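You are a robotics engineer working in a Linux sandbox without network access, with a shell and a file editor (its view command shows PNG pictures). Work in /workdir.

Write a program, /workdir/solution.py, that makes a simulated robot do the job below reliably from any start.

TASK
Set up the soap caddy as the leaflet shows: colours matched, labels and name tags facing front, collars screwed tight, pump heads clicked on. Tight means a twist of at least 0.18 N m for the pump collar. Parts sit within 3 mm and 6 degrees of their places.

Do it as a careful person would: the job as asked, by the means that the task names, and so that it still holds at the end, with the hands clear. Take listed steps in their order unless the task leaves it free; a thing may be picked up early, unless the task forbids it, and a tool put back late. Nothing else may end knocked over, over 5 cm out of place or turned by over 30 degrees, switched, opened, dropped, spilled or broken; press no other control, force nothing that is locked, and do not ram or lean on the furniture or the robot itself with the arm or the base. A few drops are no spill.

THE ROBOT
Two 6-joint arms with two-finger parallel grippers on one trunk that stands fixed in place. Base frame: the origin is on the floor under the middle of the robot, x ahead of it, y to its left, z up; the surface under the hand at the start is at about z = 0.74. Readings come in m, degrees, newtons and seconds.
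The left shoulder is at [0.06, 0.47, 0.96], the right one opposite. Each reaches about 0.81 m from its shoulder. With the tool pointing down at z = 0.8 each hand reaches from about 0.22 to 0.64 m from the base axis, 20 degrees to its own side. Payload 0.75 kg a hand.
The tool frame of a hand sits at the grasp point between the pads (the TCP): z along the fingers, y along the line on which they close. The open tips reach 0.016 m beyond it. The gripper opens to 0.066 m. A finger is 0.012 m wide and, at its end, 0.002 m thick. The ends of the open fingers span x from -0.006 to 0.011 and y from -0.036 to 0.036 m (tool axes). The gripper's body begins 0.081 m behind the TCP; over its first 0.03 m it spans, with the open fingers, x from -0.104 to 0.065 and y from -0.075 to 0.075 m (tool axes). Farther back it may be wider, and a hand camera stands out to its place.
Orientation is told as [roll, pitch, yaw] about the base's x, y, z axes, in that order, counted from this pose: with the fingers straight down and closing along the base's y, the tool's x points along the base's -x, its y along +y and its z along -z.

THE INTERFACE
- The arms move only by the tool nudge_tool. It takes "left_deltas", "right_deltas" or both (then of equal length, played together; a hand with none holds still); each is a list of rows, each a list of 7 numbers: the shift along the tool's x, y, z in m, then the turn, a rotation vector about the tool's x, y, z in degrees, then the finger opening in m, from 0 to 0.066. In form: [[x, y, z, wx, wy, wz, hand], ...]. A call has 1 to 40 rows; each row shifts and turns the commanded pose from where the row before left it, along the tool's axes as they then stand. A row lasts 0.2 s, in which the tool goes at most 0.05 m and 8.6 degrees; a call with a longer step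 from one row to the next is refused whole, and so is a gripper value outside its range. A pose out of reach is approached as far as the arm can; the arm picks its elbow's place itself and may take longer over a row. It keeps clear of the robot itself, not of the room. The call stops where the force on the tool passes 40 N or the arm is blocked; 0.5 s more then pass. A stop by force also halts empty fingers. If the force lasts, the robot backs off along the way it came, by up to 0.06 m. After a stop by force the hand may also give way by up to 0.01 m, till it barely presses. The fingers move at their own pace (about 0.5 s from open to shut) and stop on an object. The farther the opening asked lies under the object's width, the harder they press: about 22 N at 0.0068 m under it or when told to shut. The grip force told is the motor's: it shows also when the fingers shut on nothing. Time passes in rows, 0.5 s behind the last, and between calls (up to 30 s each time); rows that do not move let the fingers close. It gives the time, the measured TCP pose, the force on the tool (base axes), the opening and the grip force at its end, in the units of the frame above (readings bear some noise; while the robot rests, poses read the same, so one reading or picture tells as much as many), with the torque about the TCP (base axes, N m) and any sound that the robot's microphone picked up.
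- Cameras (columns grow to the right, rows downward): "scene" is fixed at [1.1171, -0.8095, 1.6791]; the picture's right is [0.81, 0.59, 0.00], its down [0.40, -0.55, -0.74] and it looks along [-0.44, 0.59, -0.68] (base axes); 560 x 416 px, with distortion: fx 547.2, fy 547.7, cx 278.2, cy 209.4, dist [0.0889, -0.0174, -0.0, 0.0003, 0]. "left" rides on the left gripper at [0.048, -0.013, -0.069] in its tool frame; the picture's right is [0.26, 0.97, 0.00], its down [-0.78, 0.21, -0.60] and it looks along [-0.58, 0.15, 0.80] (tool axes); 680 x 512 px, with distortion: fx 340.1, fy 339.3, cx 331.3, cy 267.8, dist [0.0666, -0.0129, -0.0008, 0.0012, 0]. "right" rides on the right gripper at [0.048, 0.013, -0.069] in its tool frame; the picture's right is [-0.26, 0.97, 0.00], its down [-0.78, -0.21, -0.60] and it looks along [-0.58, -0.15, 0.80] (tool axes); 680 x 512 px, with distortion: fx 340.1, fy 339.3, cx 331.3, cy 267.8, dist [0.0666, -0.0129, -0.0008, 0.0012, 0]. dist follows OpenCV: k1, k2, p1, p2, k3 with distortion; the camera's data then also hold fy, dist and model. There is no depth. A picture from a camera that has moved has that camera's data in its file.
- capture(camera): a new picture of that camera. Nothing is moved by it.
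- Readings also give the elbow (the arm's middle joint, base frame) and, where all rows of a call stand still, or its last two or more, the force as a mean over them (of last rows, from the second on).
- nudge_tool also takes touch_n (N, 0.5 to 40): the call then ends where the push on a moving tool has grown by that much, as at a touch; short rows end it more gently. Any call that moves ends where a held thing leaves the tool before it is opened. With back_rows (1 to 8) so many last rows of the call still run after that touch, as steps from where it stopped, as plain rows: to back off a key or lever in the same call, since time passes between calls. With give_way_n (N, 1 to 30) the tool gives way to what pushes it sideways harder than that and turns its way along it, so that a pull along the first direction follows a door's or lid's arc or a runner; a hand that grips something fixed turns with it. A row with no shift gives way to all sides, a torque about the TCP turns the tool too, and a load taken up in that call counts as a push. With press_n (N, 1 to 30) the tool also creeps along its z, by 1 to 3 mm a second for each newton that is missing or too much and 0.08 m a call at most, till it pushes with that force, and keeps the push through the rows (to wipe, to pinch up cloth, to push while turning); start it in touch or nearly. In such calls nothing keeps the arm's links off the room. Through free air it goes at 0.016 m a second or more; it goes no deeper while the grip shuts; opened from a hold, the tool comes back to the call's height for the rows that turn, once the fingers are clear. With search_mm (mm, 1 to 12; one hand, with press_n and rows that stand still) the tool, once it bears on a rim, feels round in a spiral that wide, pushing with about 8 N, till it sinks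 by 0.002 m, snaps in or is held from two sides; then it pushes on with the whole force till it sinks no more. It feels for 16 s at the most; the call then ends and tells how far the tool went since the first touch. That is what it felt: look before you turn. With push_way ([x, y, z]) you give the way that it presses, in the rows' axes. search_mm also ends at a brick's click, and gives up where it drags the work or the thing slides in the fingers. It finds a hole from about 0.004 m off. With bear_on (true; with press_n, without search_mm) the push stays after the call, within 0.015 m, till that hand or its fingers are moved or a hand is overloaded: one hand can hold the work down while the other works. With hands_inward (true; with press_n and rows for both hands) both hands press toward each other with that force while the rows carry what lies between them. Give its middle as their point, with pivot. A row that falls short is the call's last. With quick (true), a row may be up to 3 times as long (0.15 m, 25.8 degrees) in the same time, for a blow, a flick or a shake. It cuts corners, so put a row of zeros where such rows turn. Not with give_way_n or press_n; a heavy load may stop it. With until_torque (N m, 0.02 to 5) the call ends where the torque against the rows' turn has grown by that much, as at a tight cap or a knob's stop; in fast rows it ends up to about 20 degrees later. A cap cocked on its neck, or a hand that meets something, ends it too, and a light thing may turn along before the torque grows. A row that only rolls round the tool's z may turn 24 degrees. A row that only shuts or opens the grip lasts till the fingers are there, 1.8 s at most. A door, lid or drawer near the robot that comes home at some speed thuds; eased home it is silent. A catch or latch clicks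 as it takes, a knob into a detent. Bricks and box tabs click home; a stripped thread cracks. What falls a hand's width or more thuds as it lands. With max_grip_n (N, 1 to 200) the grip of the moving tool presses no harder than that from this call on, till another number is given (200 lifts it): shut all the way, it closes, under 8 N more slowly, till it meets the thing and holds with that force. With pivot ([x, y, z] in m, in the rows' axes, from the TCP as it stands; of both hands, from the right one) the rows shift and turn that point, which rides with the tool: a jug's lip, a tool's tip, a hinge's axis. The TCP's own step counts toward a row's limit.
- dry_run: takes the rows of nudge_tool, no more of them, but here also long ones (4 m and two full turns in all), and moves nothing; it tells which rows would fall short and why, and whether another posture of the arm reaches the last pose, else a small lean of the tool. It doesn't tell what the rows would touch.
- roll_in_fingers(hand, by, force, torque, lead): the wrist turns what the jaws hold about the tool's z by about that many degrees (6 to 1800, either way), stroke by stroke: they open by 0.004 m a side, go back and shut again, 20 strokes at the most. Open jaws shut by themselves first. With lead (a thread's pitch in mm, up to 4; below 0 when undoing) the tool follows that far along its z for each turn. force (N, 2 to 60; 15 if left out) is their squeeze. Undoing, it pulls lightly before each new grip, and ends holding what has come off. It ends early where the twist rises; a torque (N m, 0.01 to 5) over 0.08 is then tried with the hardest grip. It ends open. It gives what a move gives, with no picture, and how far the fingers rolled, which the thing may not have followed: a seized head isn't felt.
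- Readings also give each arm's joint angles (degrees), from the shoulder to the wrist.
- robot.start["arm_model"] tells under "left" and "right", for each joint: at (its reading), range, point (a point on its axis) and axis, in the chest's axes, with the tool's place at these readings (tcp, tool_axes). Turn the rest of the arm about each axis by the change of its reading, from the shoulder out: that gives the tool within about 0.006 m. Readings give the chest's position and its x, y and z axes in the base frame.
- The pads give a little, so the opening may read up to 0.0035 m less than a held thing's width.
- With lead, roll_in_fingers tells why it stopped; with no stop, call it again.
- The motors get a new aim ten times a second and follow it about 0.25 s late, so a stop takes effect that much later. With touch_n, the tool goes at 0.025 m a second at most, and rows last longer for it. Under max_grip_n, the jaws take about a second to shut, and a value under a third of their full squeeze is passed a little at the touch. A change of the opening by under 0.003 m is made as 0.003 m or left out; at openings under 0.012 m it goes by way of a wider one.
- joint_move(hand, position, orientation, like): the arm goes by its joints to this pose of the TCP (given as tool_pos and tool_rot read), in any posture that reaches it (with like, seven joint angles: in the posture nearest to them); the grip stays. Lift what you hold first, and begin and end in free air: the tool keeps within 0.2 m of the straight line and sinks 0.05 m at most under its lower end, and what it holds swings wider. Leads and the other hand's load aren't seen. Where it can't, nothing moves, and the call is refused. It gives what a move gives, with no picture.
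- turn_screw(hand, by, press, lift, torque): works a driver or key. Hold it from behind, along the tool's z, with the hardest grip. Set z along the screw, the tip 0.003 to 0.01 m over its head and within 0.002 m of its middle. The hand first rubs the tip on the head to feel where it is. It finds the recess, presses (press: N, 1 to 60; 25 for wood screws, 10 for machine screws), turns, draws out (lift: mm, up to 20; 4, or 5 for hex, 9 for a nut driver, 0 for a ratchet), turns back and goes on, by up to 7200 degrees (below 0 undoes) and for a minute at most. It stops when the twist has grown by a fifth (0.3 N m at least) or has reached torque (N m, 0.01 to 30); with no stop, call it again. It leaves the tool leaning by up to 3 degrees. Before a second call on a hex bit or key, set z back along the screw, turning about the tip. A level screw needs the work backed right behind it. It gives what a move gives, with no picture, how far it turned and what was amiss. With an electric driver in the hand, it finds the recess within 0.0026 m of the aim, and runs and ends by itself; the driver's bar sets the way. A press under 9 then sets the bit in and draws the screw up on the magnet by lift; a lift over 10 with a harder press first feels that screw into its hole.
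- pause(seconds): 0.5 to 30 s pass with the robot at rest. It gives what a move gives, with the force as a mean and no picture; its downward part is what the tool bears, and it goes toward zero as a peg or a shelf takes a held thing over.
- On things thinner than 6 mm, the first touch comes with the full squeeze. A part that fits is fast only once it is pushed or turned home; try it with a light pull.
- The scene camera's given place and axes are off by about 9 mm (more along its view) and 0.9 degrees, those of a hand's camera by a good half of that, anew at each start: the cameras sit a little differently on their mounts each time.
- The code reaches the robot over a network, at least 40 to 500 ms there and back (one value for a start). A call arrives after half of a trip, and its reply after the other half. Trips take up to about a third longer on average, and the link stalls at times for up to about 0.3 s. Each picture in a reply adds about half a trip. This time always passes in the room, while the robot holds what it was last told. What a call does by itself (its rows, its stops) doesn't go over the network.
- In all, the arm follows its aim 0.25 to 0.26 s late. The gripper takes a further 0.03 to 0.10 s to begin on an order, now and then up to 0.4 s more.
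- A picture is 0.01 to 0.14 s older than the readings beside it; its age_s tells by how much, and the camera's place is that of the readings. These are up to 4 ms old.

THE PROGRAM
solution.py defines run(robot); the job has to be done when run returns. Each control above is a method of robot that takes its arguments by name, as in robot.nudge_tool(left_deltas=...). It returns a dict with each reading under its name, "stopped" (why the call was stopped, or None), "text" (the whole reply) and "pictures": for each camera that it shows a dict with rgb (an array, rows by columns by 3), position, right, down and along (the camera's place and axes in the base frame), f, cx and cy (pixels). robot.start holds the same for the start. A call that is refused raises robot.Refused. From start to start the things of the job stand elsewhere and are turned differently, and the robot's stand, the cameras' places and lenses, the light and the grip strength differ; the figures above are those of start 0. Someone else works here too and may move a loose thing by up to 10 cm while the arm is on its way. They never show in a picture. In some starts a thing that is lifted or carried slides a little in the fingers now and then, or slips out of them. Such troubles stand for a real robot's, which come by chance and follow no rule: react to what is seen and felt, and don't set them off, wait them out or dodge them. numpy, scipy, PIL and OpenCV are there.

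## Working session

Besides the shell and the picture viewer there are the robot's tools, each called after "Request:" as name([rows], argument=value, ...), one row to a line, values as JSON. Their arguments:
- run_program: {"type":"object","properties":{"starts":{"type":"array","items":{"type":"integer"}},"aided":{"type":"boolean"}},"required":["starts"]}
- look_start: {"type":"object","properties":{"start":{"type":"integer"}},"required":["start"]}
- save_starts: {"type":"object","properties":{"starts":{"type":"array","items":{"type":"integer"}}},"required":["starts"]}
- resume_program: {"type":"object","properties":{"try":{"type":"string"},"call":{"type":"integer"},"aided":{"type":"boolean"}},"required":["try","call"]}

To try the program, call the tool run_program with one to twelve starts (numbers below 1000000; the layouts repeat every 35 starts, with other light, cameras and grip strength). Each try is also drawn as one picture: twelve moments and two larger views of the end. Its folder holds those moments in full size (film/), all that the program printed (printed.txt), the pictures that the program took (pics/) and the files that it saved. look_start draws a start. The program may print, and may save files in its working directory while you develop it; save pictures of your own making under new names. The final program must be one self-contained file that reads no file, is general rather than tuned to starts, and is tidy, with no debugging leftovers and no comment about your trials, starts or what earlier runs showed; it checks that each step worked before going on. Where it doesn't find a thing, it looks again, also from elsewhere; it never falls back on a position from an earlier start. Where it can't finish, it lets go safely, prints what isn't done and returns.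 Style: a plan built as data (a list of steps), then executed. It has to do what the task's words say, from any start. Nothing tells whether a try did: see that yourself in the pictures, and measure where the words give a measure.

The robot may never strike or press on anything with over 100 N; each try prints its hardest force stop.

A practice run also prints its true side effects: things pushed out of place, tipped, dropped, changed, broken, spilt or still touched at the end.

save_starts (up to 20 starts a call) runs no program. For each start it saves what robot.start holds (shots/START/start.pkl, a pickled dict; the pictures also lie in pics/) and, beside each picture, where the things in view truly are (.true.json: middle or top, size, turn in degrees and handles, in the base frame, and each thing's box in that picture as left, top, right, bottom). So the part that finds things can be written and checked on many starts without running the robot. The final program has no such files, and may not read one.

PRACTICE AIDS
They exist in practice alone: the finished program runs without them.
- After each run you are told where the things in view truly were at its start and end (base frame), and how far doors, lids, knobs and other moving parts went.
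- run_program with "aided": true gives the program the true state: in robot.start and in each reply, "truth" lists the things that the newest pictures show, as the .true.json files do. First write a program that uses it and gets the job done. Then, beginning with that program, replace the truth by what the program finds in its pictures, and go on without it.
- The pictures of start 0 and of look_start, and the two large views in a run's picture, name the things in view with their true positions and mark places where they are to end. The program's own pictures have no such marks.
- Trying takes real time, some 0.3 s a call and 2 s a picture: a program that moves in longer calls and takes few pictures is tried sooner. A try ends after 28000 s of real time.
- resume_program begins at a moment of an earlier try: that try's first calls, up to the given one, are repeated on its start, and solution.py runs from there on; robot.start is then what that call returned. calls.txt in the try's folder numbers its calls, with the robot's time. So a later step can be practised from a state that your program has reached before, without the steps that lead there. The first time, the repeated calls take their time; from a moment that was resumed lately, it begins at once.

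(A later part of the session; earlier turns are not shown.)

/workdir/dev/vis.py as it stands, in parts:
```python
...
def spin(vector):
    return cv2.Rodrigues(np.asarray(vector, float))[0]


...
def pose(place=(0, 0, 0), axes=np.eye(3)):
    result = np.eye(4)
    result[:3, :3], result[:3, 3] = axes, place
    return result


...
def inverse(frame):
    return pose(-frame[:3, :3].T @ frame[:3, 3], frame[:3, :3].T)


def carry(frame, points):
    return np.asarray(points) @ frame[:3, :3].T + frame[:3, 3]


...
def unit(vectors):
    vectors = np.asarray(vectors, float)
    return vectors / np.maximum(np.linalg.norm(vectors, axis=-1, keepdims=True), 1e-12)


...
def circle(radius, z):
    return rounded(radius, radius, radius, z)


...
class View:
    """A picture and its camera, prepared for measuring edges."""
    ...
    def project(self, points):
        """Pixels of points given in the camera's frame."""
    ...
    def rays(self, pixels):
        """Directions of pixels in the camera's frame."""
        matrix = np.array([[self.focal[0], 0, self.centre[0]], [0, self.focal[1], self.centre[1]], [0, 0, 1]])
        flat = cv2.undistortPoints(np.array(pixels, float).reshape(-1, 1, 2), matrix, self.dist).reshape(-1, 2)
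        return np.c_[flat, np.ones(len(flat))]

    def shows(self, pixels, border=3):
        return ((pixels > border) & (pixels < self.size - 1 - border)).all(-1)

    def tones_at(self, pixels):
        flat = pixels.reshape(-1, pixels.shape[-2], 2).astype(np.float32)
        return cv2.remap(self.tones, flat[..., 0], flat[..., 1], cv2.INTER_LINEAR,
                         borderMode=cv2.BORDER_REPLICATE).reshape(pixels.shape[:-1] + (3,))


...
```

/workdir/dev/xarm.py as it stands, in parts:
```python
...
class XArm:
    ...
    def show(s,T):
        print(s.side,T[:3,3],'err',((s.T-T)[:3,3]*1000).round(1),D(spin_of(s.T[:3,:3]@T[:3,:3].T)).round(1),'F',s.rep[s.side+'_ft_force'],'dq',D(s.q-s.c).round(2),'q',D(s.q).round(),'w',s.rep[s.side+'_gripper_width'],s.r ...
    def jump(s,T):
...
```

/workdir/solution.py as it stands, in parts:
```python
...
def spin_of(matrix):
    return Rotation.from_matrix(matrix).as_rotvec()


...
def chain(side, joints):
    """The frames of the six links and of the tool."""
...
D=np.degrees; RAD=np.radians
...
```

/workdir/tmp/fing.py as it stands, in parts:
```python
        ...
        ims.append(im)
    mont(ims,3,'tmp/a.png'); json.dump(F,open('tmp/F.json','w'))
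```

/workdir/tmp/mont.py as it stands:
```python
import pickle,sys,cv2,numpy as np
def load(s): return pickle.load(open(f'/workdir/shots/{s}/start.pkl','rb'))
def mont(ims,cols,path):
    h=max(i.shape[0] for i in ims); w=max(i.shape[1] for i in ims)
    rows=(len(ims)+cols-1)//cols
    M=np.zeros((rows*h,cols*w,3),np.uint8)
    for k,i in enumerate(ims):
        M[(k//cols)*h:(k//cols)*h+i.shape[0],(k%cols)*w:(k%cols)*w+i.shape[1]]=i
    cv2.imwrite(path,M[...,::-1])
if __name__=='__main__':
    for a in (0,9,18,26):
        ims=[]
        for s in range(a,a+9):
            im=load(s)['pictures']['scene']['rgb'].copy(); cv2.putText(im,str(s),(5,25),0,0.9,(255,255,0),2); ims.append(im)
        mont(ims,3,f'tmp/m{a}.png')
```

```bash
cd /workdir; python -c "import matplotlib; print(matplotlib.__version__)"; cat > tmp/q1.py <<'E'
import pickle,numpy as np,sys
np.set_printoptions(precision=2,suppress=True,linewidth=200)
Q=pickle.load(open(f'runs/{sys.argv[1]}/qlog.pkl','rb'))
for tag,side in(('near','right'),('far','right'),('far','left'),('rest','right')):
    S=[x for x in Q if x[0]==tag and x[1]==side]
    print(tag,side)
    if not S: continue
    c0=S[-1][2]
    for k,x in enumerate(S):
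        if k<42: print(np.degrees(x[2]-c0)[0].round(2),'q',np.degrees(x[3]-c0),'F',x[4][side+'_ft_force'],x[4][side+'_moment'])
E
python tmp/q1.py 006_start7
```

```text
near right
0.25 q [0.05 0.5  0.08 0.25 0.32 0.17] F [-0.5, -0.8, 1.6] [-0.07, 0.1, 0.01]
0.5 q [0.41 0.82 0.09 0.26 0.32 0.56] F [-2.5, -0.7, -0.4] [0.05, -0.03, 0.02]
0.75 q [ 0.45  1.07 -0.03  0.74  0.65  0.59] F [-4.4, -1.8, -0.4] [0.03, -0.11, 0.02]
1.0 q [ 0.96  1.16 -0.1   0.74  0.74  0.98] F [-3.5, -2.0, -0.4] [0.11, -0.11, 0.04]
1.25 q [ 0.99  1.6  -0.52  1.26  1.25  0.99] F [-2.8, -1.9, -0.9] [0.03, 0.0, 0.02]
1.5 q [ 1.48  1.7  -0.53  1.24  1.26  1.67] F [-3.1, -1.0, -0.5] [0.02, -0.01, -0.02]
1.75 q [ 1.47  1.87 -0.58  1.77  1.31  1.67] F [-3.6, -1.7, -0.6] [0.04, -0.13, 0.04]
2.0 q [ 1.95  2.43 -1.38  1.8   2.13  1.97] F [-4.1, -3.0, -0.4] [0.07, -0.11, 0.06]
2.25 q [ 2.08  2.69 -1.56  2.23  2.16  2.07] F [-4.1, -3.1, -0.3] [0.04, -0.11, 0.03]
2.5 q [ 2.48  2.69 -1.59  2.22  2.15  2.36] F [-2.6, -2.4, -0.2] [0.03, -0.04, 0.03]
2.25 q [ 2.43  2.71 -1.61  2.23  2.14  2.28] F [-2.7, -2.3, 0.5] [-0.01, -0.02, 0.0]
2.0 q [ 2.26  2.71 -1.61  2.13  2.15  2.04] F [-3.7, -1.4, -2.0] [0.12, -0.1, 0.0]
1.75 q [ 1.9   2.72 -1.64  2.02  1.93  1.79] F [2.2, 0.3, 0.7] [-0.02, 0.15, -0.05]
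1.5 q [ 1.59  2.71 -1.19  1.94  1.59  1.61] F [3.6, 1.1, 0.1] [-0.04, 0.14, -0.07]
1.25 q [ 1.51  2.7  -1.17  1.23  1.55  1.53] F [1.7, 1.3, -0.7] [0.07, -0.02, 0.02]
1.0 q [ 1.13  2.67 -0.91  1.12  1.24  1.36] F [5.7, 2.7, 0.4] [-0.01, 0.16, -0.04]
0.75 q [ 0.83  2.68 -0.82  1.12  1.11  0.54] F [4.6, 2.6, 0.5] [-0.07, 0.05, -0.02]
0.5 q [ 0.79  2.35 -0.31  0.42  0.51  0.66] F [5.0, 3.0, -0.1] [-0.01, 0.15, -0.04]
0.25 q [ 0.4   2.12 -0.18  0.43  0.51  0.46] F [5.6, 2.8, 0.0] [-0.07, 0.11, -0.06]
0.0 q [ 0.32  1.89  0.01 -0.14  0.35  0.3 ] F [5.3, 2.7, -0.1] [0.0, 0.1, -0.03]
-0.25 q [-0.07  1.72  0.24 -0.14  0.04 -0.12] F [3.0, 1.8, -1.4] [0.04, 0.0, 0.03]
-0.5 q [-0.33  1.22  0.72 -0.64 -0.34 -0.13] F [5.8, 2.6, 0.5] [-0.03, 0.12, -0.06]
-0.75 q [-0.5   1.09  0.76 -0.75 -0.35 -0.23] F [4.5, 3.4, 0.1] [-0.04, 0.04, 0.0]
-1.0 q [-0.87  0.76  0.96 -0.72 -0.46 -1.2 ] F [4.9, 2.7, -0.3] [-0.04, 0.11, -0.03]
-1.25 q [-1.19  0.54  1.33 -0.88 -0.98 -1.37] F [4.4, 1.8, -0.8] [0.03, -0.02, 0.0]
-1.5 q [-1.19  0.32  1.44 -1.44 -0.97 -1.44] F [5.1, 2.3, 1.2] [0.03, 0.09, -0.02]
-1.75 q [-1.63 -0.07  1.88 -1.45 -1.55 -1.63] F [4.2, 2.1, -1.2] [0.03, 0.02, -0.02]
-2.0 q [-1.65 -0.09  1.91 -1.96 -1.55 -1.66] F [4.3, 2.0, -0.5] [-0.02, 0.13, -0.02]
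-2.25 q [-2.1  -0.17  1.89 -1.96 -1.58 -1.98] F [4.2, 2.4, 0.0] [-0.04, 0.06, 0.0]
-2.5 q [-2.24 -0.69  2.54 -2.55 -2.24 -2.3 ] F [4.5, 1.8, -0.6] [-0.01, 0.13, -0.03]
-2.25 q [-2.24 -0.73  2.57 -2.35 -2.25 -2.32] F [3.8, 1.9, -0.9] [-0.05, -0.04, -0.01]
-2.0 q [-1.96 -0.73  2.55 -2.21 -1.81 -2.1 ] F [0.5, -0.2, -0.1] [-0.02, -0.03, 0.06]
-1.75 q [-1.74 -0.74  2.53 -2.06 -1.85 -1.76] F [0.8, 0.8, -0.8] [-0.08, 0.03, 0.02]
-1.5 q [-1.55 -0.77  2.33 -1.37 -1.47 -1.74] F [-1.9, -0.9, -1.5] [0.02, -0.1, 0.03]
-1.25 q [-1.3  -0.76  2.12 -1.33 -1.44 -1.51] F [-3.1, -1.1, -1.4] [0.02, -0.12, 0.04]
-1.0 q [-1.17 -0.75  1.71 -0.99 -0.87 -1.13] F [-3.9, -2.7, -0.7] [0.04, -0.11, 0.04]
-0.75 q [-0.79 -0.43  1.63 -0.97 -0.89 -0.64] F [-3.7, -1.4, -1.0] [0.02, -0.04, 0.0]
-0.5 q [-0.67 -0.36  1.57 -0.5  -0.9  -0.45] F [-4.7, -2.5, -1.0] [0.07, -0.12, 0.06]
-0.25 q [-0.4   0.02  1.23 -0.4  -0.33 -0.31] F [-4.6, -1.6, -0.6] [0.05, -0.12, 0.04]
0.0 q [-0.17  0.25  0.95  0.08 -0.13 -0.06] F [-4.3, -1.9, -0.7] [0.02, -0.11, 0.04]
0.25 q [ 0.19  0.52  0.74  0.13 -0.04  0.2 ] F [-4.4, -1.1, -1.2] [0.05, -0.11, 0.02]
0.5 q [0.34 0.69 0.47 0.61 0.13 0.35] F [-3.2, -3.2, -1.1] [0.03, -0.06, 0.08]
far right
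0.25 q [0.15 0.66 0.75 0.16 0.25 0.11] F [-3.8, -4.3, 0.1] [-0.11, 0.05, -0.03]
0.5 q [0.2  0.99 0.21 0.84 0.44 0.09] F [-4.6, -5.2, 0.1] [0.11, -0.05, 0.09]
0.75 q [ 0.6   1.26 -0.1   0.88  0.81  0.46] F [-5.0, -6.0, 0.6] [0.04, -0.14, 0.07]
1.0 q [ 0.96  1.39 -0.14  0.86  0.87  0.83] F [-5.2, -4.7, -0.3] [0.08, -0.1, 0.08]
1.25 q [ 1.12  1.72 -0.56  1.2   1.16  1.33] F [-5.3, -5.8, -0.5] [0.08, -0.1, 0.03]
1.5 q [ 1.48  1.82 -0.64  1.2   1.37  1.67] F [-3.3, -3.8, 0.0] [0.07, -0.05, 0.03]
1.75 q [ 1.62  2.06 -0.81  1.38  1.61  2.04] F [-4.6, -5.5, -0.5] [0.05, -0.09, 0.05]
2.0 q [ 1.97  2.59 -1.33  1.68  2.08  1.95] F [-4.4, -5.9, -0.2] [0.1, -0.07, 0.07]
2.25 q [ 1.99  2.71 -1.35  2.28  2.14  2.  ] F [-4.7, -6.1, 0.4] [0.03, -0.07, 0.05]
2.5 q [ 2.4   3.19 -1.94  2.36  2.54  2.19] F [-4.6, -5.2, 0.6] [0.06, -0.12, 0.03]
2.25 q [ 2.41  3.2  -1.94  2.57  2.58  2.02] F [-3.2, -3.5, -0.1] [0.07, -0.12, 0.06]
2.0 q [ 2.16  3.18 -1.64  2.16  2.07  2.02] F [2.7, 2.9, 0.6] [-0.08, 0.09, -0.04]
1.75 q [ 1.88  3.22 -1.64  1.9   1.94  1.94] F [3.0, 5.2, -0.5] [-0.08, 0.12, -0.05]
1.5 q [ 1.63  3.16 -1.35  1.79  1.82  1.73] F [4.4, 4.2, 0.1] [-0.02, 0.1, -0.05]
1.25 q [ 1.44  3.15 -1.03  1.49  1.66  1.14] F [5.2, 6.3, -0.7] [-0.05, 0.13, -0.04]
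1.0 q [ 1.22  3.13 -0.96  1.17  1.36  1.13] F [2.2, 4.4, -1.2] [0.05, 0.06, -0.03]
0.75 q [ 0.92  3.1  -0.92  1.16  1.37  0.69] F [5.7, 7.3, -0.6] [-0.08, 0.05, -0.02]
0.5 q [ 0.7   3.01 -0.54  0.6   0.85  0.63] F [4.8, 5.7, -2.5] [0.05, 0.02, -0.03]
0.25 q [ 0.41  2.79 -0.46  0.48  0.85  0.44] F [6.2, 7.2, -1.2] [-0.06, -0.03, -0.05]
0.0 q [0.14 2.22 0.42 0.17 0.03 0.01] F [6.2, 6.5, -1.5] [-0.01, 0.07, -0.07]
-0.25 q [-0.22  2.02  0.47  0.08  0.07 -0.36] F [6.9, 6.7, -0.8] [-0.09, 0.02, -0.05]
-0.5 q [-0.26  1.78  0.72 -0.56 -0.05 -0.17] F [6.3, 7.7, -1.3] [-0.07, 0.09, -0.08]
-0.75 q [-0.7   1.3   1.6  -0.52 -1.03 -0.6 ] F [6.7, 7.6, -1.1] [-0.11, 0.05, -0.08]
-1.0 q [-0.8   1.24  1.26 -0.54 -0.62 -1.28] F [4.8, 4.7, -1.1] [0.0, 0.06, -0.04]
-1.25 q [-1.    0.99  1.5  -1.05 -0.97 -1.29] F [6.9, 7.6, -1.7] [-0.06, 0.13, -0.08]
-1.5 q [-1.35  0.91  1.57 -1.09 -1.05 -1.65] F [5.5, 6.5, -2.2] [-0.15, 0.02, -0.06]
-1.75 q [-1.47  0.86  1.56 -1.59 -1.11 -1.64] F [6.0, 6.8, -0.5] [-0.03, 0.1, -0.08]
-2.0 q [-1.86  0.5   1.88 -1.72 -1.55 -2.09] F [6.6, 6.3, -1.0] [-0.05, 0.14, -0.08]
-2.25 q [-1.97  0.14  2.34 -2.22 -1.78 -2.  ] F [5.2, 6.0, -0.4] [-0.03, 0.09, -0.04]
-2.5 q [-2.34 -0.37  3.06 -2.44 -2.46 -2.18] F [6.6, 6.5, -1.2] [-0.06, 0.14, -0.11]
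-2.25 q [-2.34 -0.39  3.1  -2.44 -2.53 -2.22] F [2.3, 2.7, -0.5] [0.0, 0.01, 0.03]
-2.0 q [-2.19 -0.4   2.89 -1.83 -2.12 -2.16] F [0.6, 0.5, -1.7] [0.05, -0.04, 0.03]
-1.75 q [-1.91 -0.41  2.54 -1.94 -1.73 -1.8 ] F [-3.2, -2.6, -1.0] [0.03, -0.11, 0.08]
-1.5 q [-1.66 -0.4   2.46 -1.71 -1.64 -1.55] F [-2.8, -3.6, -1.0] [0.02, -0.05, 0.05]
-1.25 q [-1.46 -0.4   2.33 -1.02 -1.45 -1.38] F [-3.7, -4.1, -0.7] [0.06, -0.08, 0.05]
-1.0 q [-1.08 -0.36  1.75 -0.99 -1.04 -1.24] F [-3.9, -4.3, 0.8] [0.04, -0.09, 0.07]
-0.75 q [-0.78 -0.18  1.39 -0.84 -0.73 -0.81] F [-3.5, -6.3, -0.1] [0.05, -0.1, 0.05]
-0.5 q [-0.55  0.1   1.06 -0.62 -0.46 -0.72] F [-5.2, -5.6, -0.5] [0.05, -0.11, 0.08]
-0.25 q [-0.47  0.11  1.06 -0.13 -0.45 -0.57] F [-2.0, -3.3, 0.2] [-0.02, -0.05, 0.04]
0.0 q [-0.09  0.27  1.03 -0.12 -0.36 -0.08] F [-4.3, -4.9, 0.8] [0.08, -0.12, 0.1]
0.25 q [ 0.19  0.82  0.51 -0.11  0.18  0.61] F [-5.4, -5.7, 0.0] [0.1, -0.05, 0.06]
0.5 q [0.4  1.07 0.16 0.17 0.5  0.53] F [-4.8, -5.6, 0.3] [0.02, -0.11, 0.06]
far left
0.25 q [ 0.17  1.06  0.1  -0.08  0.22  0.29] F [2.5, -0.9, 1.1] [0.02, 0.1, 0.02]
0.5 q [0.34 0.99 0.24 0.44 0.23 0.46] F [-1.4, -0.3, 0.1] [-0.14, -0.05, 0.0]
0.75 q [0.69 1.05 0.17 0.46 0.53 0.86] F [-4.5, 2.9, -1.3] [-0.03, -0.1, 0.01]
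1.0 q [0.87 1.17 0.09 0.79 0.6  1.  ] F [-4.1, 2.5, -0.6] [-0.09, -0.05, 0.01]
1.25 q [ 1.25  1.35 -0.27  0.8   0.95  1.44] F [-4.7, 2.8, -1.1] [-0.02, -0.09, -0.01]
1.5 q [ 1.33  1.6  -0.38  1.19  1.16  1.37] F [-3.3, 2.5, -0.3] [-0.09, -0.03, -0.03]
1.75 q [ 1.61  1.91 -0.67  1.48  1.51  1.47] F [-4.6, 2.2, 0.6] [-0.1, 0.0, -0.01]
2.0 q [ 1.81  2.1  -0.77  1.84  1.57  1.6 ] F [-3.6, 2.2, -0.9] [-0.11, -0.06, -0.04]
2.25 q [ 2.05  2.66 -1.55  2.27  2.34  2.08] F [-2.7, 2.0, -0.5] [0.01, 0.0, 0.01]
2.5 q [ 2.37  2.9  -1.8   2.24  2.59  2.54] F [-3.8, 2.8, -0.3] [-0.05, -0.11, 0.01]
2.25 q [ 2.41  2.93 -1.83  2.14  2.25  2.57] F [0.7, -0.1, 0.9] [0.11, 0.06, 0.0]
2.0 q [ 2.1   2.94 -1.82  2.18  2.24  2.17] F [-0.4, -0.1, -0.6] [-0.08, -0.11, -0.03]
1.75 q [ 1.8   2.92 -1.67  2.07  2.04  1.75] F [3.3, -1.7, 0.2] [0.03, -0.02, 0.02]
1.5 q [ 1.59  2.92 -1.31  1.37  1.72  1.36] F [3.8, -1.9, -0.2] [0.1, 0.05, 0.01]
1.25 q [ 1.24  2.93 -1.06  1.28  1.45  0.85] F [5.0, -2.9, 0.0] [0.03, 0.05, 0.02]
1.0 q [ 1.16  2.87 -1.01  0.77  1.37  1.14] F [3.3, -2.6, -0.7] [0.03, 0.0, -0.01]
0.75 q [ 0.78  2.71 -0.74  0.77  0.94  0.55] F [5.0, -3.1, -0.1] [0.04, 0.09, 0.02]
0.5 q [ 0.52  2.5  -0.66  0.69  0.93  0.37] F [4.6, -2.7, -1.4] [0.02, -0.06, -0.02]
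0.25 q [0.35 2.01 0.05 0.37 0.27 0.25] F [6.2, -2.7, 0.1] [0.04, 0.02, 0.01]
0.0 q [ 0.12  1.85  0.18 -0.03  0.14 -0.04] F [3.8, -2.7, 0.1] [0.09, 0.05, -0.01]
-0.25 q [-0.13  1.81  0.21 -0.1   0.11 -0.33] F [3.4, -2.0, -0.8] [-0.01, -0.03, -0.04]
-0.5 q [-0.26  1.49  0.5  -0.72 -0.19 -0.26] F [4.7, -3.3, -0.1] [0.05, 0.07, 0.0]
-0.75 q [-0.59  1.16  0.79 -0.62 -0.56 -0.92] F [5.2, -3.7, 0.3] [-0.01, 0.05, -0.01]
-1.0 q [-0.78  1.03  0.85 -1.05 -0.56 -0.84] F [4.3, -3.7, -0.4] [0.0, -0.07, 0.0]
-1.25 q [-1.07  0.57  1.46 -1.45 -1.15 -1.07] F [4.3, -2.9, -0.6] [-0.06, 0.0, 0.0]
-1.5 q [-1.43  0.54  1.44 -1.43 -1.07 -1.34] F [4.9, -3.0, -1.2] [0.0, -0.08, -0.02]
-1.75 q [-1.57  0.07  1.96 -1.71 -1.58 -1.71] F [5.0, -3.8, -0.4] [0.0, -0.1, -0.05]
-2.0 q [-1.87 -0.19  2.15 -1.95 -1.74 -2.07] F [5.1, -3.6, -0.6] [0.08, 0.04, 0.02]
-2.25 q [-2.06 -0.45  2.58 -2.43 -2.26 -2.14] F [5.9, -2.5, -0.1] [0.09, 0.03, 0.02]
-2.5 q [-2.4  -0.64  2.62 -2.45 -2.27 -2.17] F [4.3, -2.4, -0.4] [-0.04, -0.05, -0.02]
-2.25 q [-2.38 -0.66  2.64 -2.46 -2.27 -2.07] F [2.1, -1.5, -1.4] [0.01, -0.11, -0.05]
-2.0 q [-2.07 -0.69  2.66 -2.44 -2.24 -1.74] F [1.9, -0.8, -1.5] [-0.08, -0.05, -0.02]
-1.75 q [-1.83 -0.72  2.38 -2.15 -1.43 -1.68] F [-1.0, 0.8, -1.2] [-0.08, 0.02, 0.03]
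-1.5 q [-1.42 -0.72  2.28 -2.15 -1.45 -1.23] F [-1.8, 1.2, -1.5] [0.0, 0.03, -0.01]
-1.25 q [-1.44 -0.71  2.15 -1.34 -1.37 -1.26] F [-2.4, 1.6, -1.9] [-0.08, -0.05, -0.01]
-1.0 q [-1.   -0.72  2.15 -1.23 -1.38 -1.03] F [-0.9, 0.5, -0.2] [0.03, 0.1, 0.0]
-0.75 q [-0.79 -0.38  1.41 -1.13 -0.68 -0.58] F [-3.8, 2.7, -1.0] [-0.03, -0.08, -0.03]
-0.5 q [-0.65 -0.28  1.38 -0.73 -0.64 -0.53] F [-2.0, 1.9, 0.3] [-0.11, 0.0, 0.0]
-0.25 q [-0.38 -0.03  1.23 -0.34 -0.5  -0.34] F [-3.7, 2.1, -0.7] [-0.06, -0.1, -0.05]
0.0 q [-0.19  0.22  1.04  0.07 -0.08 -0.08] F [-4.2, 2.6, -0.2] [-0.04, -0.06, 0.0]
0.25 q [0.14 0.6  0.53 0.01 0.34 0.49] F [-4.5, 2.1, -0.7] [-0.03, -0.08, -0.02]
0.5 q [0.37 0.83 0.31 0.58 0.64 0.26] F [-3.9, 2.8, -1.4] [-0.07, -0.1, 0.0]
rest right
0.0 q [0.09 2.35 0.37 0.05 0.16 0.14] F [4.7, 5.6, -2.0] [-0.05, 0.09, -0.05]
0.0 q [0.08 2.26 0.37 0.02 0.15 0.13] F [4.0, 5.3, -1.3] [-0.06, 0.05, -0.05]
0.0 q [ 0.07  2.15  0.45 -0.01  0.06  0.13] F [3.8, 5.0, -0.8] [-0.01, 0.08, -0.04]Traceback (most recent call last):
  File "<string>", line 1, in <module>
    import matplotlib; print(matplotlib.__version__)
    ^^^^^^^^^^^^^^^^^
ModuleNotFoundError: No module named 'matplotlib'
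```

```bash
cd /workdir; cat > tmp/q2.py <<'E'
import pickle,numpy as np,sys
sys.path.insert(0,'.')
from solution import *
np.set_printoptions(precision=2,suppress=True,linewidth=200)
Q=pickle.load(open(f'runs/{sys.argv[1]}/qlog.pkl','rb'))
for tag,side in(('near','right'),('far','right')):
    S=[x for x in Q if x[0]==tag and x[1]==side]
    for k,x in enumerate(S[14:50]):
        A=chain(side,x[2])[6];B=chain(side,x[3])[6]
        print(k,D(x[3]-x[2]),(B-A)[:3,3]*1000,D(spin_of(B[:3,:3]@A[:3,:3].T)))
E
python tmp/q2.py 006_start7
```

```text
0 [ 0.26  1.45  0.08 -0.02  0.3   0.28] [ -1.84   1.39 -13.7 ] [-0.78  1.6  -0.06]
1 [0.13 1.67 0.09 0.12 0.24 0.36] [ -1.43   0.82 -15.69] [-0.69  1.82 -0.28]
2 [ 0.08  1.93 -0.07  0.37  0.36 -0.21] [ -1.23   1.12 -17.25] [-0.79  2.11  0.1 ]
3 [ 0.29  1.85  0.19 -0.08  0.01  0.16] [ -1.45   1.93 -17.53] [-0.94  1.79  0.16]
4 [0.15 1.87 0.07 0.18 0.26 0.21] [ -1.44   1.16 -17.41] [-0.77  2.03 -0.15]
5 [ 0.32  1.89  0.01 -0.14  0.35  0.3 ] [ -1.53   1.76 -17.11] [-1.02  1.93 -0.  ]
6 [ 0.18  1.97 -0.01  0.11  0.29  0.13] [ -1.12   1.41 -17.78] [-0.86  2.05 -0.04]
7 [ 0.17  1.72  0.22 -0.14  0.16  0.37] [ -1.29   0.51 -16.68] [-0.9   1.81 -0.17]
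8 [ 0.25  1.84  0.01 -0.    0.4   0.52] [ -1.49   1.53 -16.75] [-0.78  1.99 -0.31]
9 [ 0.13  1.76 -0.04  0.28  0.54 -0.2 ] [ -1.64   1.01 -16.16] [-0.84  2.14  0.11]
10 [ 0.06  1.79  0.08  0.37  0.27 -0.12] [ -1.25   0.98 -16.91] [-0.65  2.08  0.01]
11 [ 0.31  1.82 -0.06  0.06  0.53  0.06] [ -1.72   2.09 -16.39] [-0.92  2.07  0.11]
12 [0.12 1.68 0.13 0.3  0.2  0.12] [ -1.3    1.37 -16.09] [-0.53  1.93 -0.11]
13 [ 0.35  1.91 -0.09  0.04  0.45  0.34] [ -1.32   2.6  -16.78] [-0.78  2.04 -0.08]
14 [ 0.15  2.08 -0.36  0.29  0.67  0.27] [ -0.45   1.69 -17.05] [-0.64  2.25 -0.34]
15 [ 0.26  1.81  0.04 -0.05  0.26  0.2 ] [ -0.9    1.8  -16.43] [-0.83  1.88  0.02]
16 [ 0.01  1.52  0.32 -0.1  -0.   -0.07] [ -0.64  -0.51 -15.37] [-0.88  1.64  0.1 ]
17 [ 0.04  1.27  0.55 -0.21  0.19 -0.1 ] [ -2.16  -1.33 -14.76] [-1.08  1.73  0.14]
18 [ 0.01  1.01  0.78 -0.31 -0.1  -0.01] [ -2.19  -1.72 -13.58] [-0.98  1.42  0.13]
19 [-0.05  0.73  0.83  0.13  0.03 -0.24] [ -3.21  -1.63 -11.89] [-0.67  1.5   0.12]
20 [-0.05  0.49  0.87 -0.08 -0.19 -0.26] [-2.54 -1.86 -9.62] [-0.68  1.04  0.25]
21 [-0.17  0.25  0.71  0.01  0.13 -0.13] [-2.56 -2.96 -6.93] [-0.52  0.98 -0.09]
22 [-0.04  0.32  0.88 -0.22 -0.14  0.11] [-2.64 -2.26 -8.13] [-0.6   0.87 -0.05]
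23 [-0.17  0.14  1.07  0.   -0.4   0.05] [-2.62 -2.69 -7.57] [-0.31  0.75 -0.12]
24 [-0.15  0.27  0.98 -0.15 -0.08 -0.06] [-2.92 -3.32 -8.39] [-0.66  0.98 -0.04]
25 [-0.17  0.25  0.95  0.08 -0.13 -0.06] [-2.91 -2.81 -8.12] [-0.43  1.   -0.11]
26 [-0.06  0.27  0.99 -0.12 -0.29 -0.05] [-2.73 -2.15 -8.22] [-0.55  0.82  0.09]
27 [-0.16  0.19  0.97  0.11 -0.37 -0.15] [-2.44 -2.26 -7.45] [-0.31  0.77  0.03]
28 [-0.09  0.34  0.79 -0.13 -0.03 -0.2 ] [-2.52 -2.58 -7.87] [-0.69  0.92  0.13]
29 [-0.19  0.1   0.97  0.03 -0.18 -0.36] [-2.74 -3.1  -6.79] [-0.52  0.81  0.18]
30 [-0.07  0.18  0.97 -0.19 -0.32  0.19] [-2.45 -2.4  -7.2 ] [-0.46  0.66 -0.13]
31 [-0.06  0.33  0.73 -0.46  0.15  0.15] [-2.35 -3.41 -7.42] [-0.9   0.85 -0.12]
32 [-0.16  0.35  0.62 -0.2   0.07 -0.08] [-1.73 -3.25 -6.95] [-0.7   0.82 -0.05]
33 [-0.14  0.13  0.87 -0.04 -0.09 -0.12] [-2.6  -2.96 -6.46] [-0.51  0.78 -0.  ]
34 [ 0.01  0.17  1.04 -0.27 -0.34  0.03] [-2.82 -2.17 -7.48] [-0.63  0.65  0.11]
35 [-0.14  0.51  0.47 -0.04  0.12 -0.18] [-1.54 -2.5  -7.6 ] [-0.64  0.94  0.01]
0 [ 0.19  1.9   0.22  0.24  0.41 -0.11] [ -4.55  -1.65 -24.27] [-1.79  1.76  0.05]
1 [0.22 2.13 0.04 0.17 0.36 0.13] [ -4.37  -1.   -25.7 ] [-1.71  1.78 -0.08]
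2 [ 0.17  2.35 -0.17  0.41  0.62 -0.06] [ -4.33  -1.39 -27.34] [-1.84  2.07 -0.14]
3 [ 0.2   2.51 -0.04  0.1   0.35  0.13] [ -4.1   -1.21 -29.36] [-1.94  1.93 -0.08]
4 [ 0.16  2.54 -0.21  0.23  0.6   0.19] [ -3.83  -1.62 -29.09] [-1.89  2.08 -0.3 ]
5 [0.14 2.22 0.42 0.17 0.03 0.01] [ -4.19  -1.72 -28.92] [-1.86  1.93  0.07]
6 [ 0.03  2.27  0.22  0.33  0.32 -0.11] [ -3.45  -2.67 -28.64] [-1.9   2.08 -0.1 ]
7 [ 0.24  2.28  0.22 -0.06  0.45  0.33] [ -4.45  -1.66 -28.48] [-1.98  1.95 -0.21]
8 [ 0.05  2.05  0.85  0.23 -0.28  0.15] [ -4.17  -2.28 -29.5 ] [-1.66  2.03  0.02]
9 [ 0.2   2.24  0.26  0.46  0.38 -0.28] [ -4.94  -1.08 -28.83] [-1.95  2.2   0.14]
10 [ 0.25  2.24  0.25  0.2   0.28 -0.04] [ -4.67  -0.62 -28.36] [-1.89  2.01  0.1 ]
11 [ 0.15  2.41  0.07  0.41  0.45 -0.15] [ -4.12  -1.22 -29.58] [-1.91  2.23 -0.03]
12 [ 0.28  2.61 -0.19  0.16  0.64  0.11] [ -4.28  -0.34 -30.12] [-2.    2.16 -0.14]
13 [ 0.14  2.5  -0.12  0.28  0.45 -0.09] [ -3.24  -0.93 -29.13] [-1.88  2.09 -0.07]
14 [0.28 2.39 0.09 0.03 0.47 0.25] [ -4.3   -0.45 -29.05] [-1.9   2.05 -0.14]
15 [0.16 2.13 0.56 0.06 0.04 0.32] [ -4.01  -1.23 -28.77] [-1.68  2.01 -0.11]
16 [-0.09  1.86  0.85 -0.19 -0.28  0.03] [ -1.98  -3.61 -26.96] [-1.84  1.64  0.06]
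17 [-0.19  1.6   0.89  0.17 -0.12 -0.16] [ -2.02  -4.43 -24.83] [-1.67  1.78 -0.05]
18 [-0.16  1.34  0.79 -0.19  0.02 -0.05] [ -1.33  -4.65 -20.92] [-1.7   1.36 -0.1 ]
19 [-0.16  1.1   0.96 -0.21 -0.14 -0.05] [ -1.41  -4.53 -19.08] [-1.56  1.21 -0.02]
20 [-0.21  0.85  1.08  0.23 -0.2  -0.13] [ -1.87  -4.4  -17.36] [-1.17  1.37 -0.07]
21 [-0.08  0.64  0.75  0.01 -0.04 -0.24] [ -1.63  -2.98 -12.62] [-1.12  0.9   0.12]
22 [-0.03  0.57  0.64 -0.09  0.02 -0.06] [ -1.58  -2.5  -11.  ] [-0.99  0.76  0.02]
23 [-0.05  0.6   0.56 -0.12  0.04 -0.22] [ -1.23  -2.65 -10.88] [-1.1   0.7   0.12]
24 [-0.22  0.36  0.81  0.12 -0.2  -0.32] [-0.55 -3.69 -9.74] [-0.85  0.73  0.09]
25 [-0.09  0.27  1.03 -0.12 -0.36 -0.08] [-1.46 -2.9  -9.62] [-0.83  0.59  0.16]
26 [-0.06  0.57  0.76 -0.36 -0.07  0.36] [ -1.12  -3.28 -11.39] [-0.95  0.66 -0.23]
27 [-0.1   0.57  0.66 -0.33 -0.    0.03] [ -0.69  -3.51 -10.77] [-1.11  0.59 -0.05]
28 [-0.14  0.35  0.87 -0.04 -0.23 -0.12] [-0.96 -3.32 -9.73] [-0.84  0.64  0.06]
29 [-0.03  0.22  1.17 -0.33 -0.44  0.02] [-1.75 -2.86 -9.6 ] [-0.92  0.45  0.22]
30 [-0.01  0.6   0.49 -0.29  0.38  0.04] [ -1.5   -3.45 -10.57] [-1.26  0.71 -0.15]
31 [-0.19  0.49  0.62  0.06  0.24 -0.09] [ -0.85  -4.4  -10.36] [-1.02  0.89 -0.23]
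32 [-0.08  0.62  0.55 -0.19  0.12 -0.03] [ -0.99  -3.41 -10.91] [-1.12  0.68 -0.07]
33 [-0.27  0.41  0.77  0.1  -0.05 -0.18] [ -0.22  -4.54 -10.  ] [-0.89  0.78 -0.12]
34 [-0.07  0.34  0.93 -0.15 -0.05 -0.03] [ -1.65  -3.65 -10.08] [-1.04  0.67  0.01]
35 [-0.1   0.51  0.8  -0.31 -0.05 -0.2 ] [ -0.93  -3.93 -10.94] [-1.27  0.55  0.15]
```

```bash
cd /workdir; python - <<'E'
import pickle,cv2,numpy as np,sys
sys.path.insert(0,'tmp')
from mont import *
L=pickle.load(open('runs/005_start7/log.pkl','rb'))
ims=[]
for side in('right','left'):
    A=np.array([l[2]['pictures'][side]['rgb'] for l in L if l[1]==side and l[3][side+'_gripper_width']>0.06])
    m=A.mean(0); m=(255*np.clip(m/160,0,1)**0.7).astype(np.uint8)
    m=cv2.resize(m[130:512,0:680],None,fx=2.5,fy=2.5,interpolation=cv2.INTER_CUBIC)
    for x in range(0,680,50): cv2.putText(m,str(x),(int(x*2.5),12),0,0.4,(255,0,0)); cv2.line(m,(int(x*2.5),0),(int(x*2.5),20),(255,0,0))
    for y in range(150,512,50): cv2.putText(m,str(y),(0,int((y-130)*2.5)),0,0.4,(255,0,0)); cv2.line(m,(0,int((y-130)*2.5)),(30,int((y-130)*2.5)),(255,0,0))
    ims.append(m)
mont(ims,1,'tmp/a.png')
E
```

```text
(no output)
```

View /workdir/tmp/a.png

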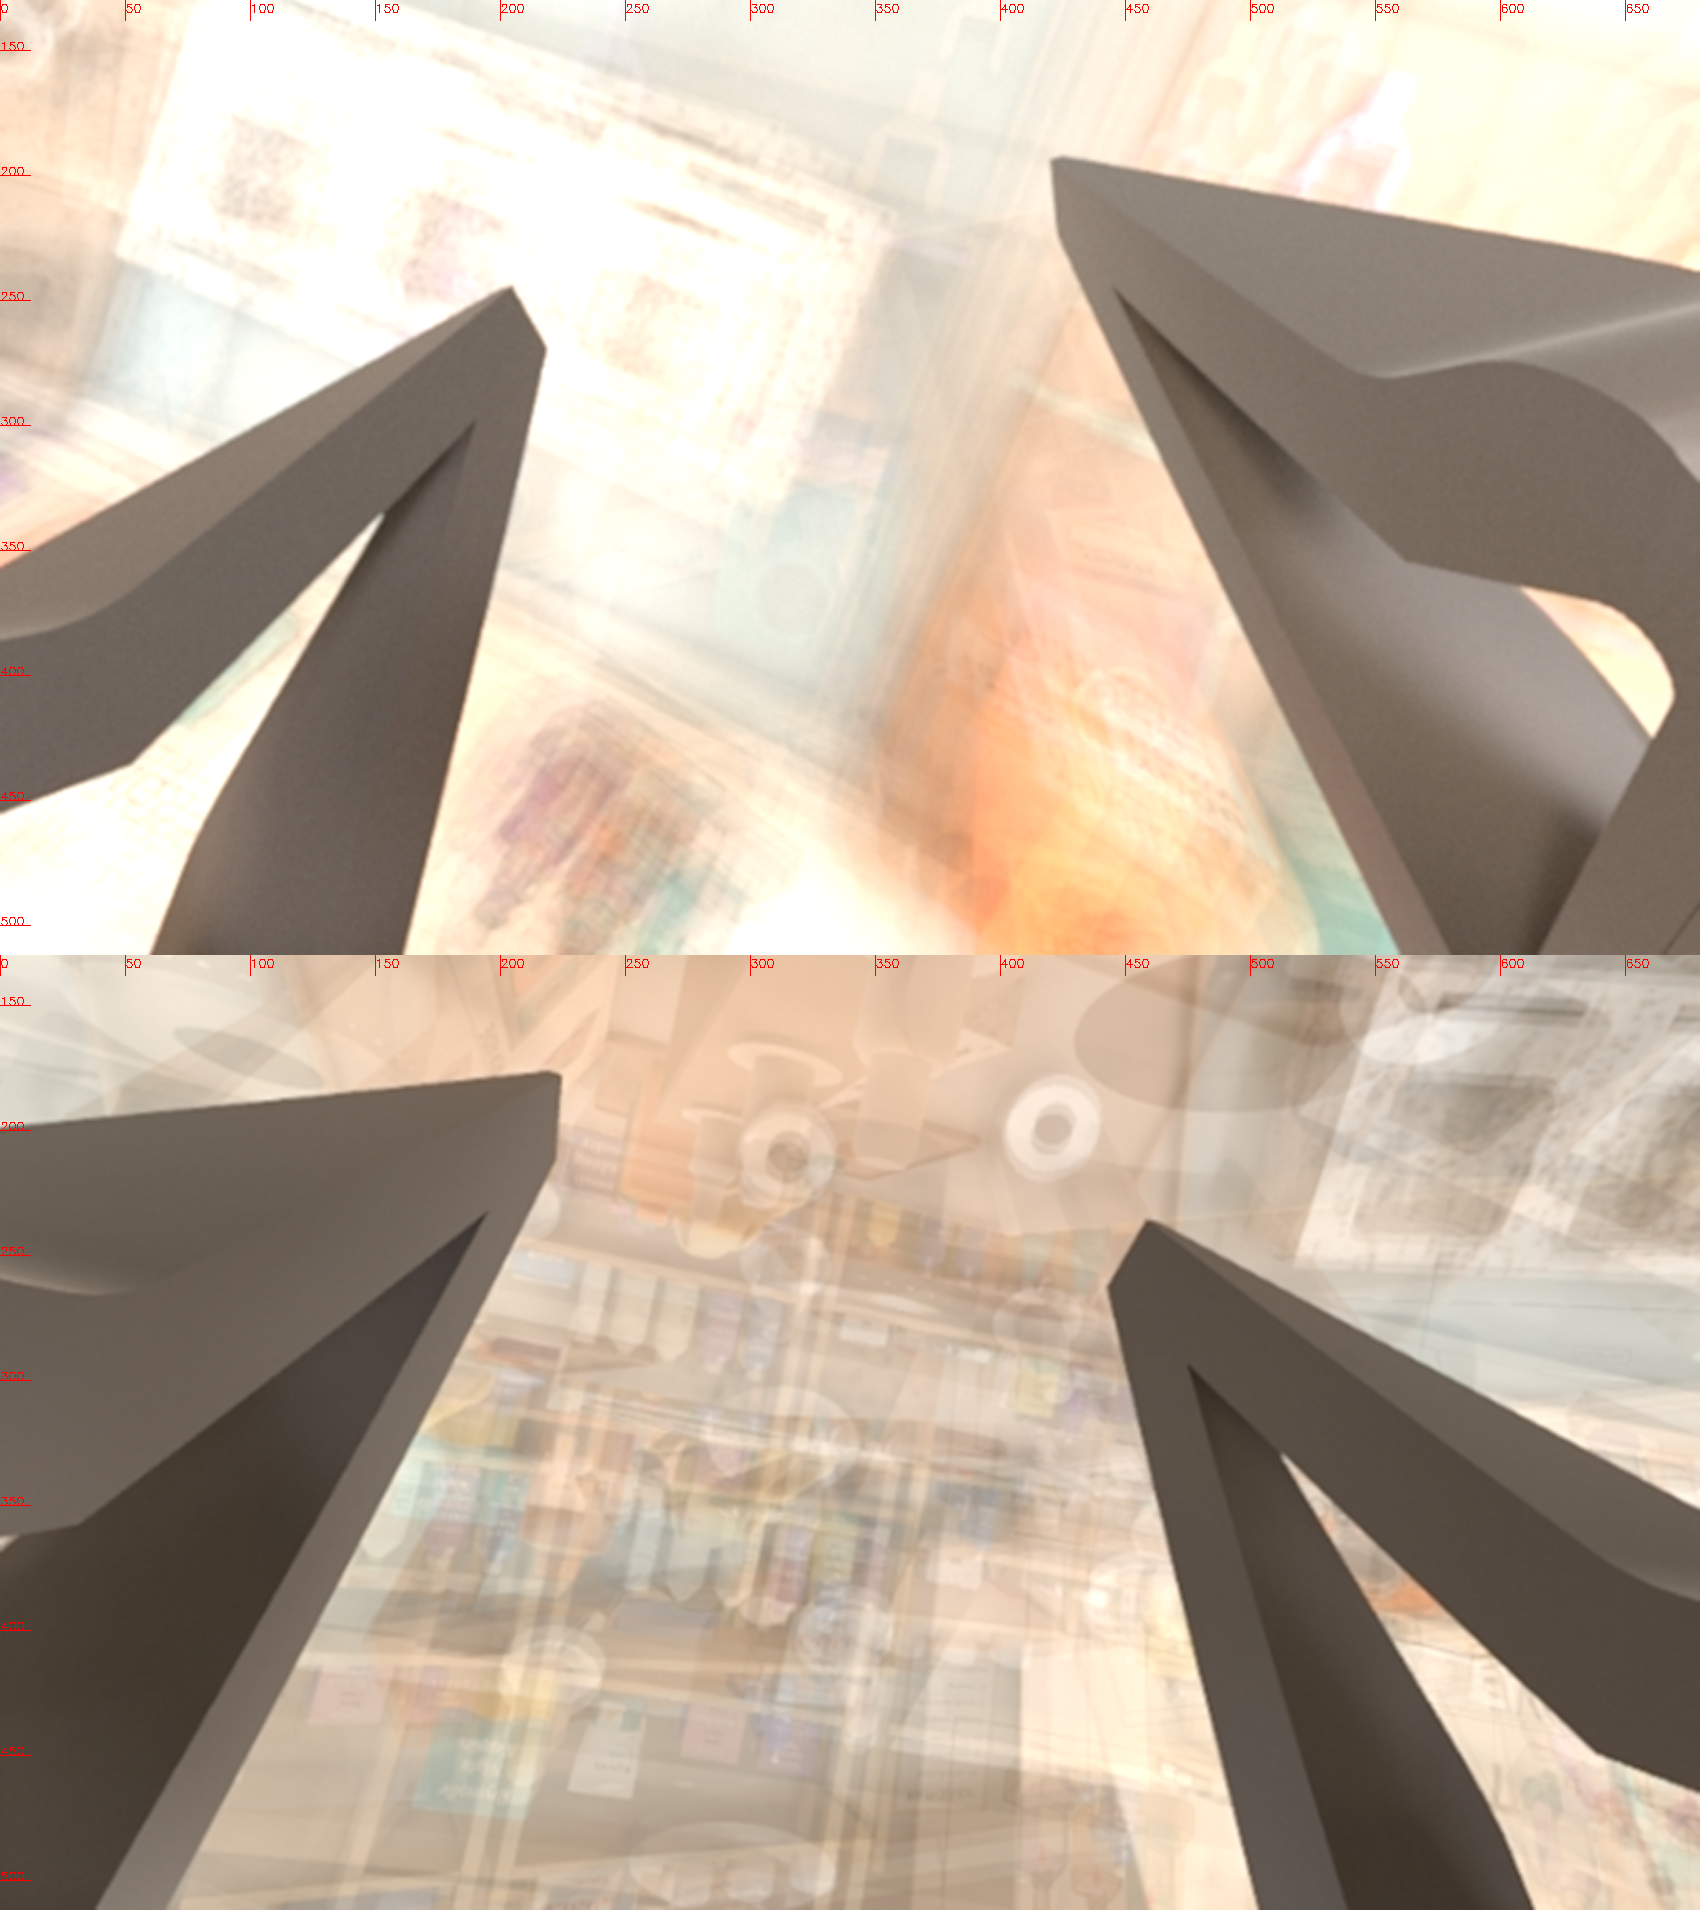

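```bash
cd /workdir; cat > tmp/fing2.py <<'E'
import sys; sys.path.insert(0,'/workdir/dev'); sys.path.insert(0,'/workdir/tmp')
from vis import *
from mont import *
from scipy.optimize import least_squares
import json
np.set_printoptions(precision=4,suppress=True,linewidth=200)
def mount(side):
    s=1 if side=='right' else -1
    z=unit([-0.5768,-0.153*s,0.8024]); x=unit([-0.2563*s,0.9666,0]); x=unit(x-z*(x@z))
    return pose((0.048,0.0128*s,-0.0702),np.array([x,np.cross(z,x),z]).T)
def nudge(cam,x): return pose(cam[:3,3]+x[3:],spin(x[:3])@cam[:3,:3])
# params mm: xa0 xb0 ztip xa1 ya1 xo0 yo0 xo1 yo1 y0
def lines(f,w,s):
    f=f/1000
    A=np.array([f[0],w/2+f[9],f[2]]);B=np.array([f[1],w/2+f[9],f[2]]);A1=np.array([f[3],w/2+f[4],-.03])
    O=np.array([f[5],w/2+f[6],f[2]]);O1=np.array([f[7],w/2+f[8],-.03])
    m=np.array([1,s,1])
    return [(A1*m,A*m),(A*m,B*m),(O*m,O1*m)]
if __name__=='__main__':
  d=load(7); V={s:View(d['pictures'][s]) for s in('left','right')}
  obs={('right',1):[(423,224),(420,193),(560,512),(425,192),(680,238)],('right',-1):[(218.5,269),(205,244),(162,512),(201,245.5),(0,356)],
     ('left',-1):[(222.5,211),(224,177),(38,512),(219,176),(0,198)],('left',1):[(443,263),(459,236),(503,512),(463,237),(680,351)]}
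  f0=np.array([-6,6,16,-15,0,6,2,15,20,0.])
  def res(x):
    r=[]
    for (side,s),P in obs.items():
        v=V[side]; cam=nudge(mount(side),x[10:16] if side=='right' else x[16:22]); inv=inverse(cam); L=lines(x[:10],.0659,s); R=v.rays(P)
        for k,p in((0,L[1][0]),(1,L[1][1])):
            q=carry(inv,p); r+=list((q[:2]/q[2]-R[k,:2])*340)
        for k,l in((2,L[0]),(3,L[2]),(4,L[2])):
            n=np.cross(*carry(inv,np.array(l))); r.append(n@R[k]/np.hypot(*n[:2])*340)
    return np.r_[r,(x[:10]-f0)/[5,5,1,10,.2,3,1,10,10,.2],x[10:]/np.tile([.006]*3+[.003]*3,2)]
  s=least_squares(res,np.r_[f0,np.zeros(12)],x_scale=np.r_[np.ones(10),np.full(12,.001)]); print(s.x[:10],s.x[10:].reshape(2,6)*([57.3]*3+[1000]*3),s.fun.round(1))
  json.dump(list(s.x[:10]),open('tmp/F.json','w'))
E
python tmp/fing2.py
```

```text
[ -4.0958   5.6955  15.5032 -12.6383   0.7016   5.4527   0.8207  18.4949  11.0504  -0.6541] [[-1.5013  0.2434 -0.2438  2.2572  3.419  -3.4866]
 [ 2.4298 -0.2705  0.7442 -2.813   2.8075  3.3851]] [-0.  -2.1 -0.3 -1.2 -0.8  0.8 -1.2  2.3  0.3  1.5  0.2  3.8  1.1  1.1 -2.8 -0.1 -2.5  0.  -4.7  0.  -3.4 -0.1  0.9 -0.3 -0.  -0.1 -0.6 -1.1  0.4 -0.1 -0.5  0.2  3.5 -0.2 -1.2  0.3 -0.9 -3.3 -4.4
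  0.7 -0.7  0.8  1.1 -1.2  7.1 -0.8  2.2 -0.9  0.9  1.1]
```

```bash
cd /workdir; cat > tmp/fing3.py <<'E'
from fing2 import *
f=np.array(json.load(open('tmp/F.json')))
def samples(f,w):
    P=[];T=[];I=[]
    for s in(1,-1):
        for k,(a,b) in enumerate(lines(f,w,s)):
            t=np.linspace(.2,.8,8) if k==1 else np.linspace(0.0,.95,40)
            P.append(a+(b-a)*t[:,None]); T.append(np.tile(unit(b-a)*(-1 if k==2 else 1)*s,(len(t),1))); I+= [k+3*(s<0)]*len(t)
    return np.vstack(P),np.vstack(T),np.array(I)
out=[];ims=[]
for s in range(35):
  d=load(s)
  for side in('left','right'):
    v=View(d['pictures'][side]); cam=mount(side); P,T,I=samples(f,.0659)
    q=carry(inverse(cam),P); u=v.project(q); t=unit(v.project(carry(inverse(cam),P+1e-4*T))-u); N=t[:,::-1]*[1,-1]
    lum=cv2.GaussianBlur(np.minimum(v.tones[...,0],np.log(130)),(0,0),2.5); gx=cv2.Sobel(lum,cv2.CV_32F,1,0)/8; gy=cv2.Sobel(lum,cv2.CV_32F,0,1)/8
    g=np.arange(-10,10.1,1)/1000; S=np.stack(np.meshgrid(g,g,g,indexing='ij'),-1).reshape(-1,3)
    U=v.project(q[None]+S[:,None]); ok=v.shows(U); Ui=np.clip(U.round().astype(int),0,v.size-1)
    sc=(np.clip(gx[Ui[...,1],Ui[...,0]]*N[:,0]+gy[Ui[...,1],Ui[...,0]]*N[:,1],-.05,.05)*ok*np.where(I%3==1,3,1)).sum(1)
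    k=sc.argmax(); u=U[k]; ok=ok[k]
    st=np.arange(-12,13); tn=v.tones_at(u[:,None]+st[:,None]*N[:,None])[...,0]; tn=np.exp(tn); sl=(tn[:,2:]-tn[:,:-2])/2
    dark=(tn[:,:-2]<125)
    sl=sl/np.sqrt(tn[:,:-2]); j=np.clip(sl.argmax(1),1,sl.shape[1]-2); r=np.arange(len(j)); sl=sl*np.sqrt(tn[:,:-2]); a,b,c=sl[r,j-1],sl[r,j],sl[r,j+1]
    off=j-11+np.clip(0.5*(a-c)/(a-2*b+c-1e-9),-1,1); E=u+off[:,None]*N; ok&=b>4
    R=v.rays(E); keep=np.zeros(len(R),bool)
    for l in range(6):
        idx=np.flatnonzero((I==l)&ok); best=np.zeros(len(idx),bool)
        if len(idx)<4: continue
        for it in range(60):
            a,b=np.random.choice(idx,2,replace=False); n=np.cross(R[a],R[b]); inl=np.abs(R[idx]@n)/np.hypot(*n[:2])*340<0.6
            if inl.sum()>best.sum(): best=inl
        if best.sum()>=max(5,len(idx)*.5): keep[idx[best]]=True
    out.append((s,side,R[keep],I[keep])); print(s,side,S[k]*1000,sc[k].round(2),np.bincount(I[keep],minlength=6))
    if len(ims)<6:
        im=v.rgb.copy()
        for p in E[keep]: cv2.circle(im,tuple((p*8).astype(int)),12,(255,0,0),-1,cv2.LINE_AA,3)
        ims.append(im)
mont(ims,3,'tmp/a.png'); pickle.dump(out,open('tmp/fl.pkl','wb'))
E
python tmp/fing3.py
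```

```text
Traceback (most recent call last):
  File "/workdir/tmp/fing3.py", line 16, in <module>
    lum=cv2.GaussianBlur(np.minimum(v.tones[...,0],np.log(130)),(0,0),2.5); gx=cv2.Sobel(lum,cv2.CV_32F,1,0)/8; gy=cv2.Sobel(lum,cv2.CV_32F,0,1)/8
                                                                               ~~~~~~~~~^^^^^^^^^^^^^^^^^^^^
cv2.error: OpenCV(4.12.0) /io/opencv/modules/imgproc/src/filter.simd.hpp:3096: error: (-213:The function/feature is not implemented) Unsupported combination of buffer format (=6), and destination format (=5) in function 'getLinearColumnFilter'
```

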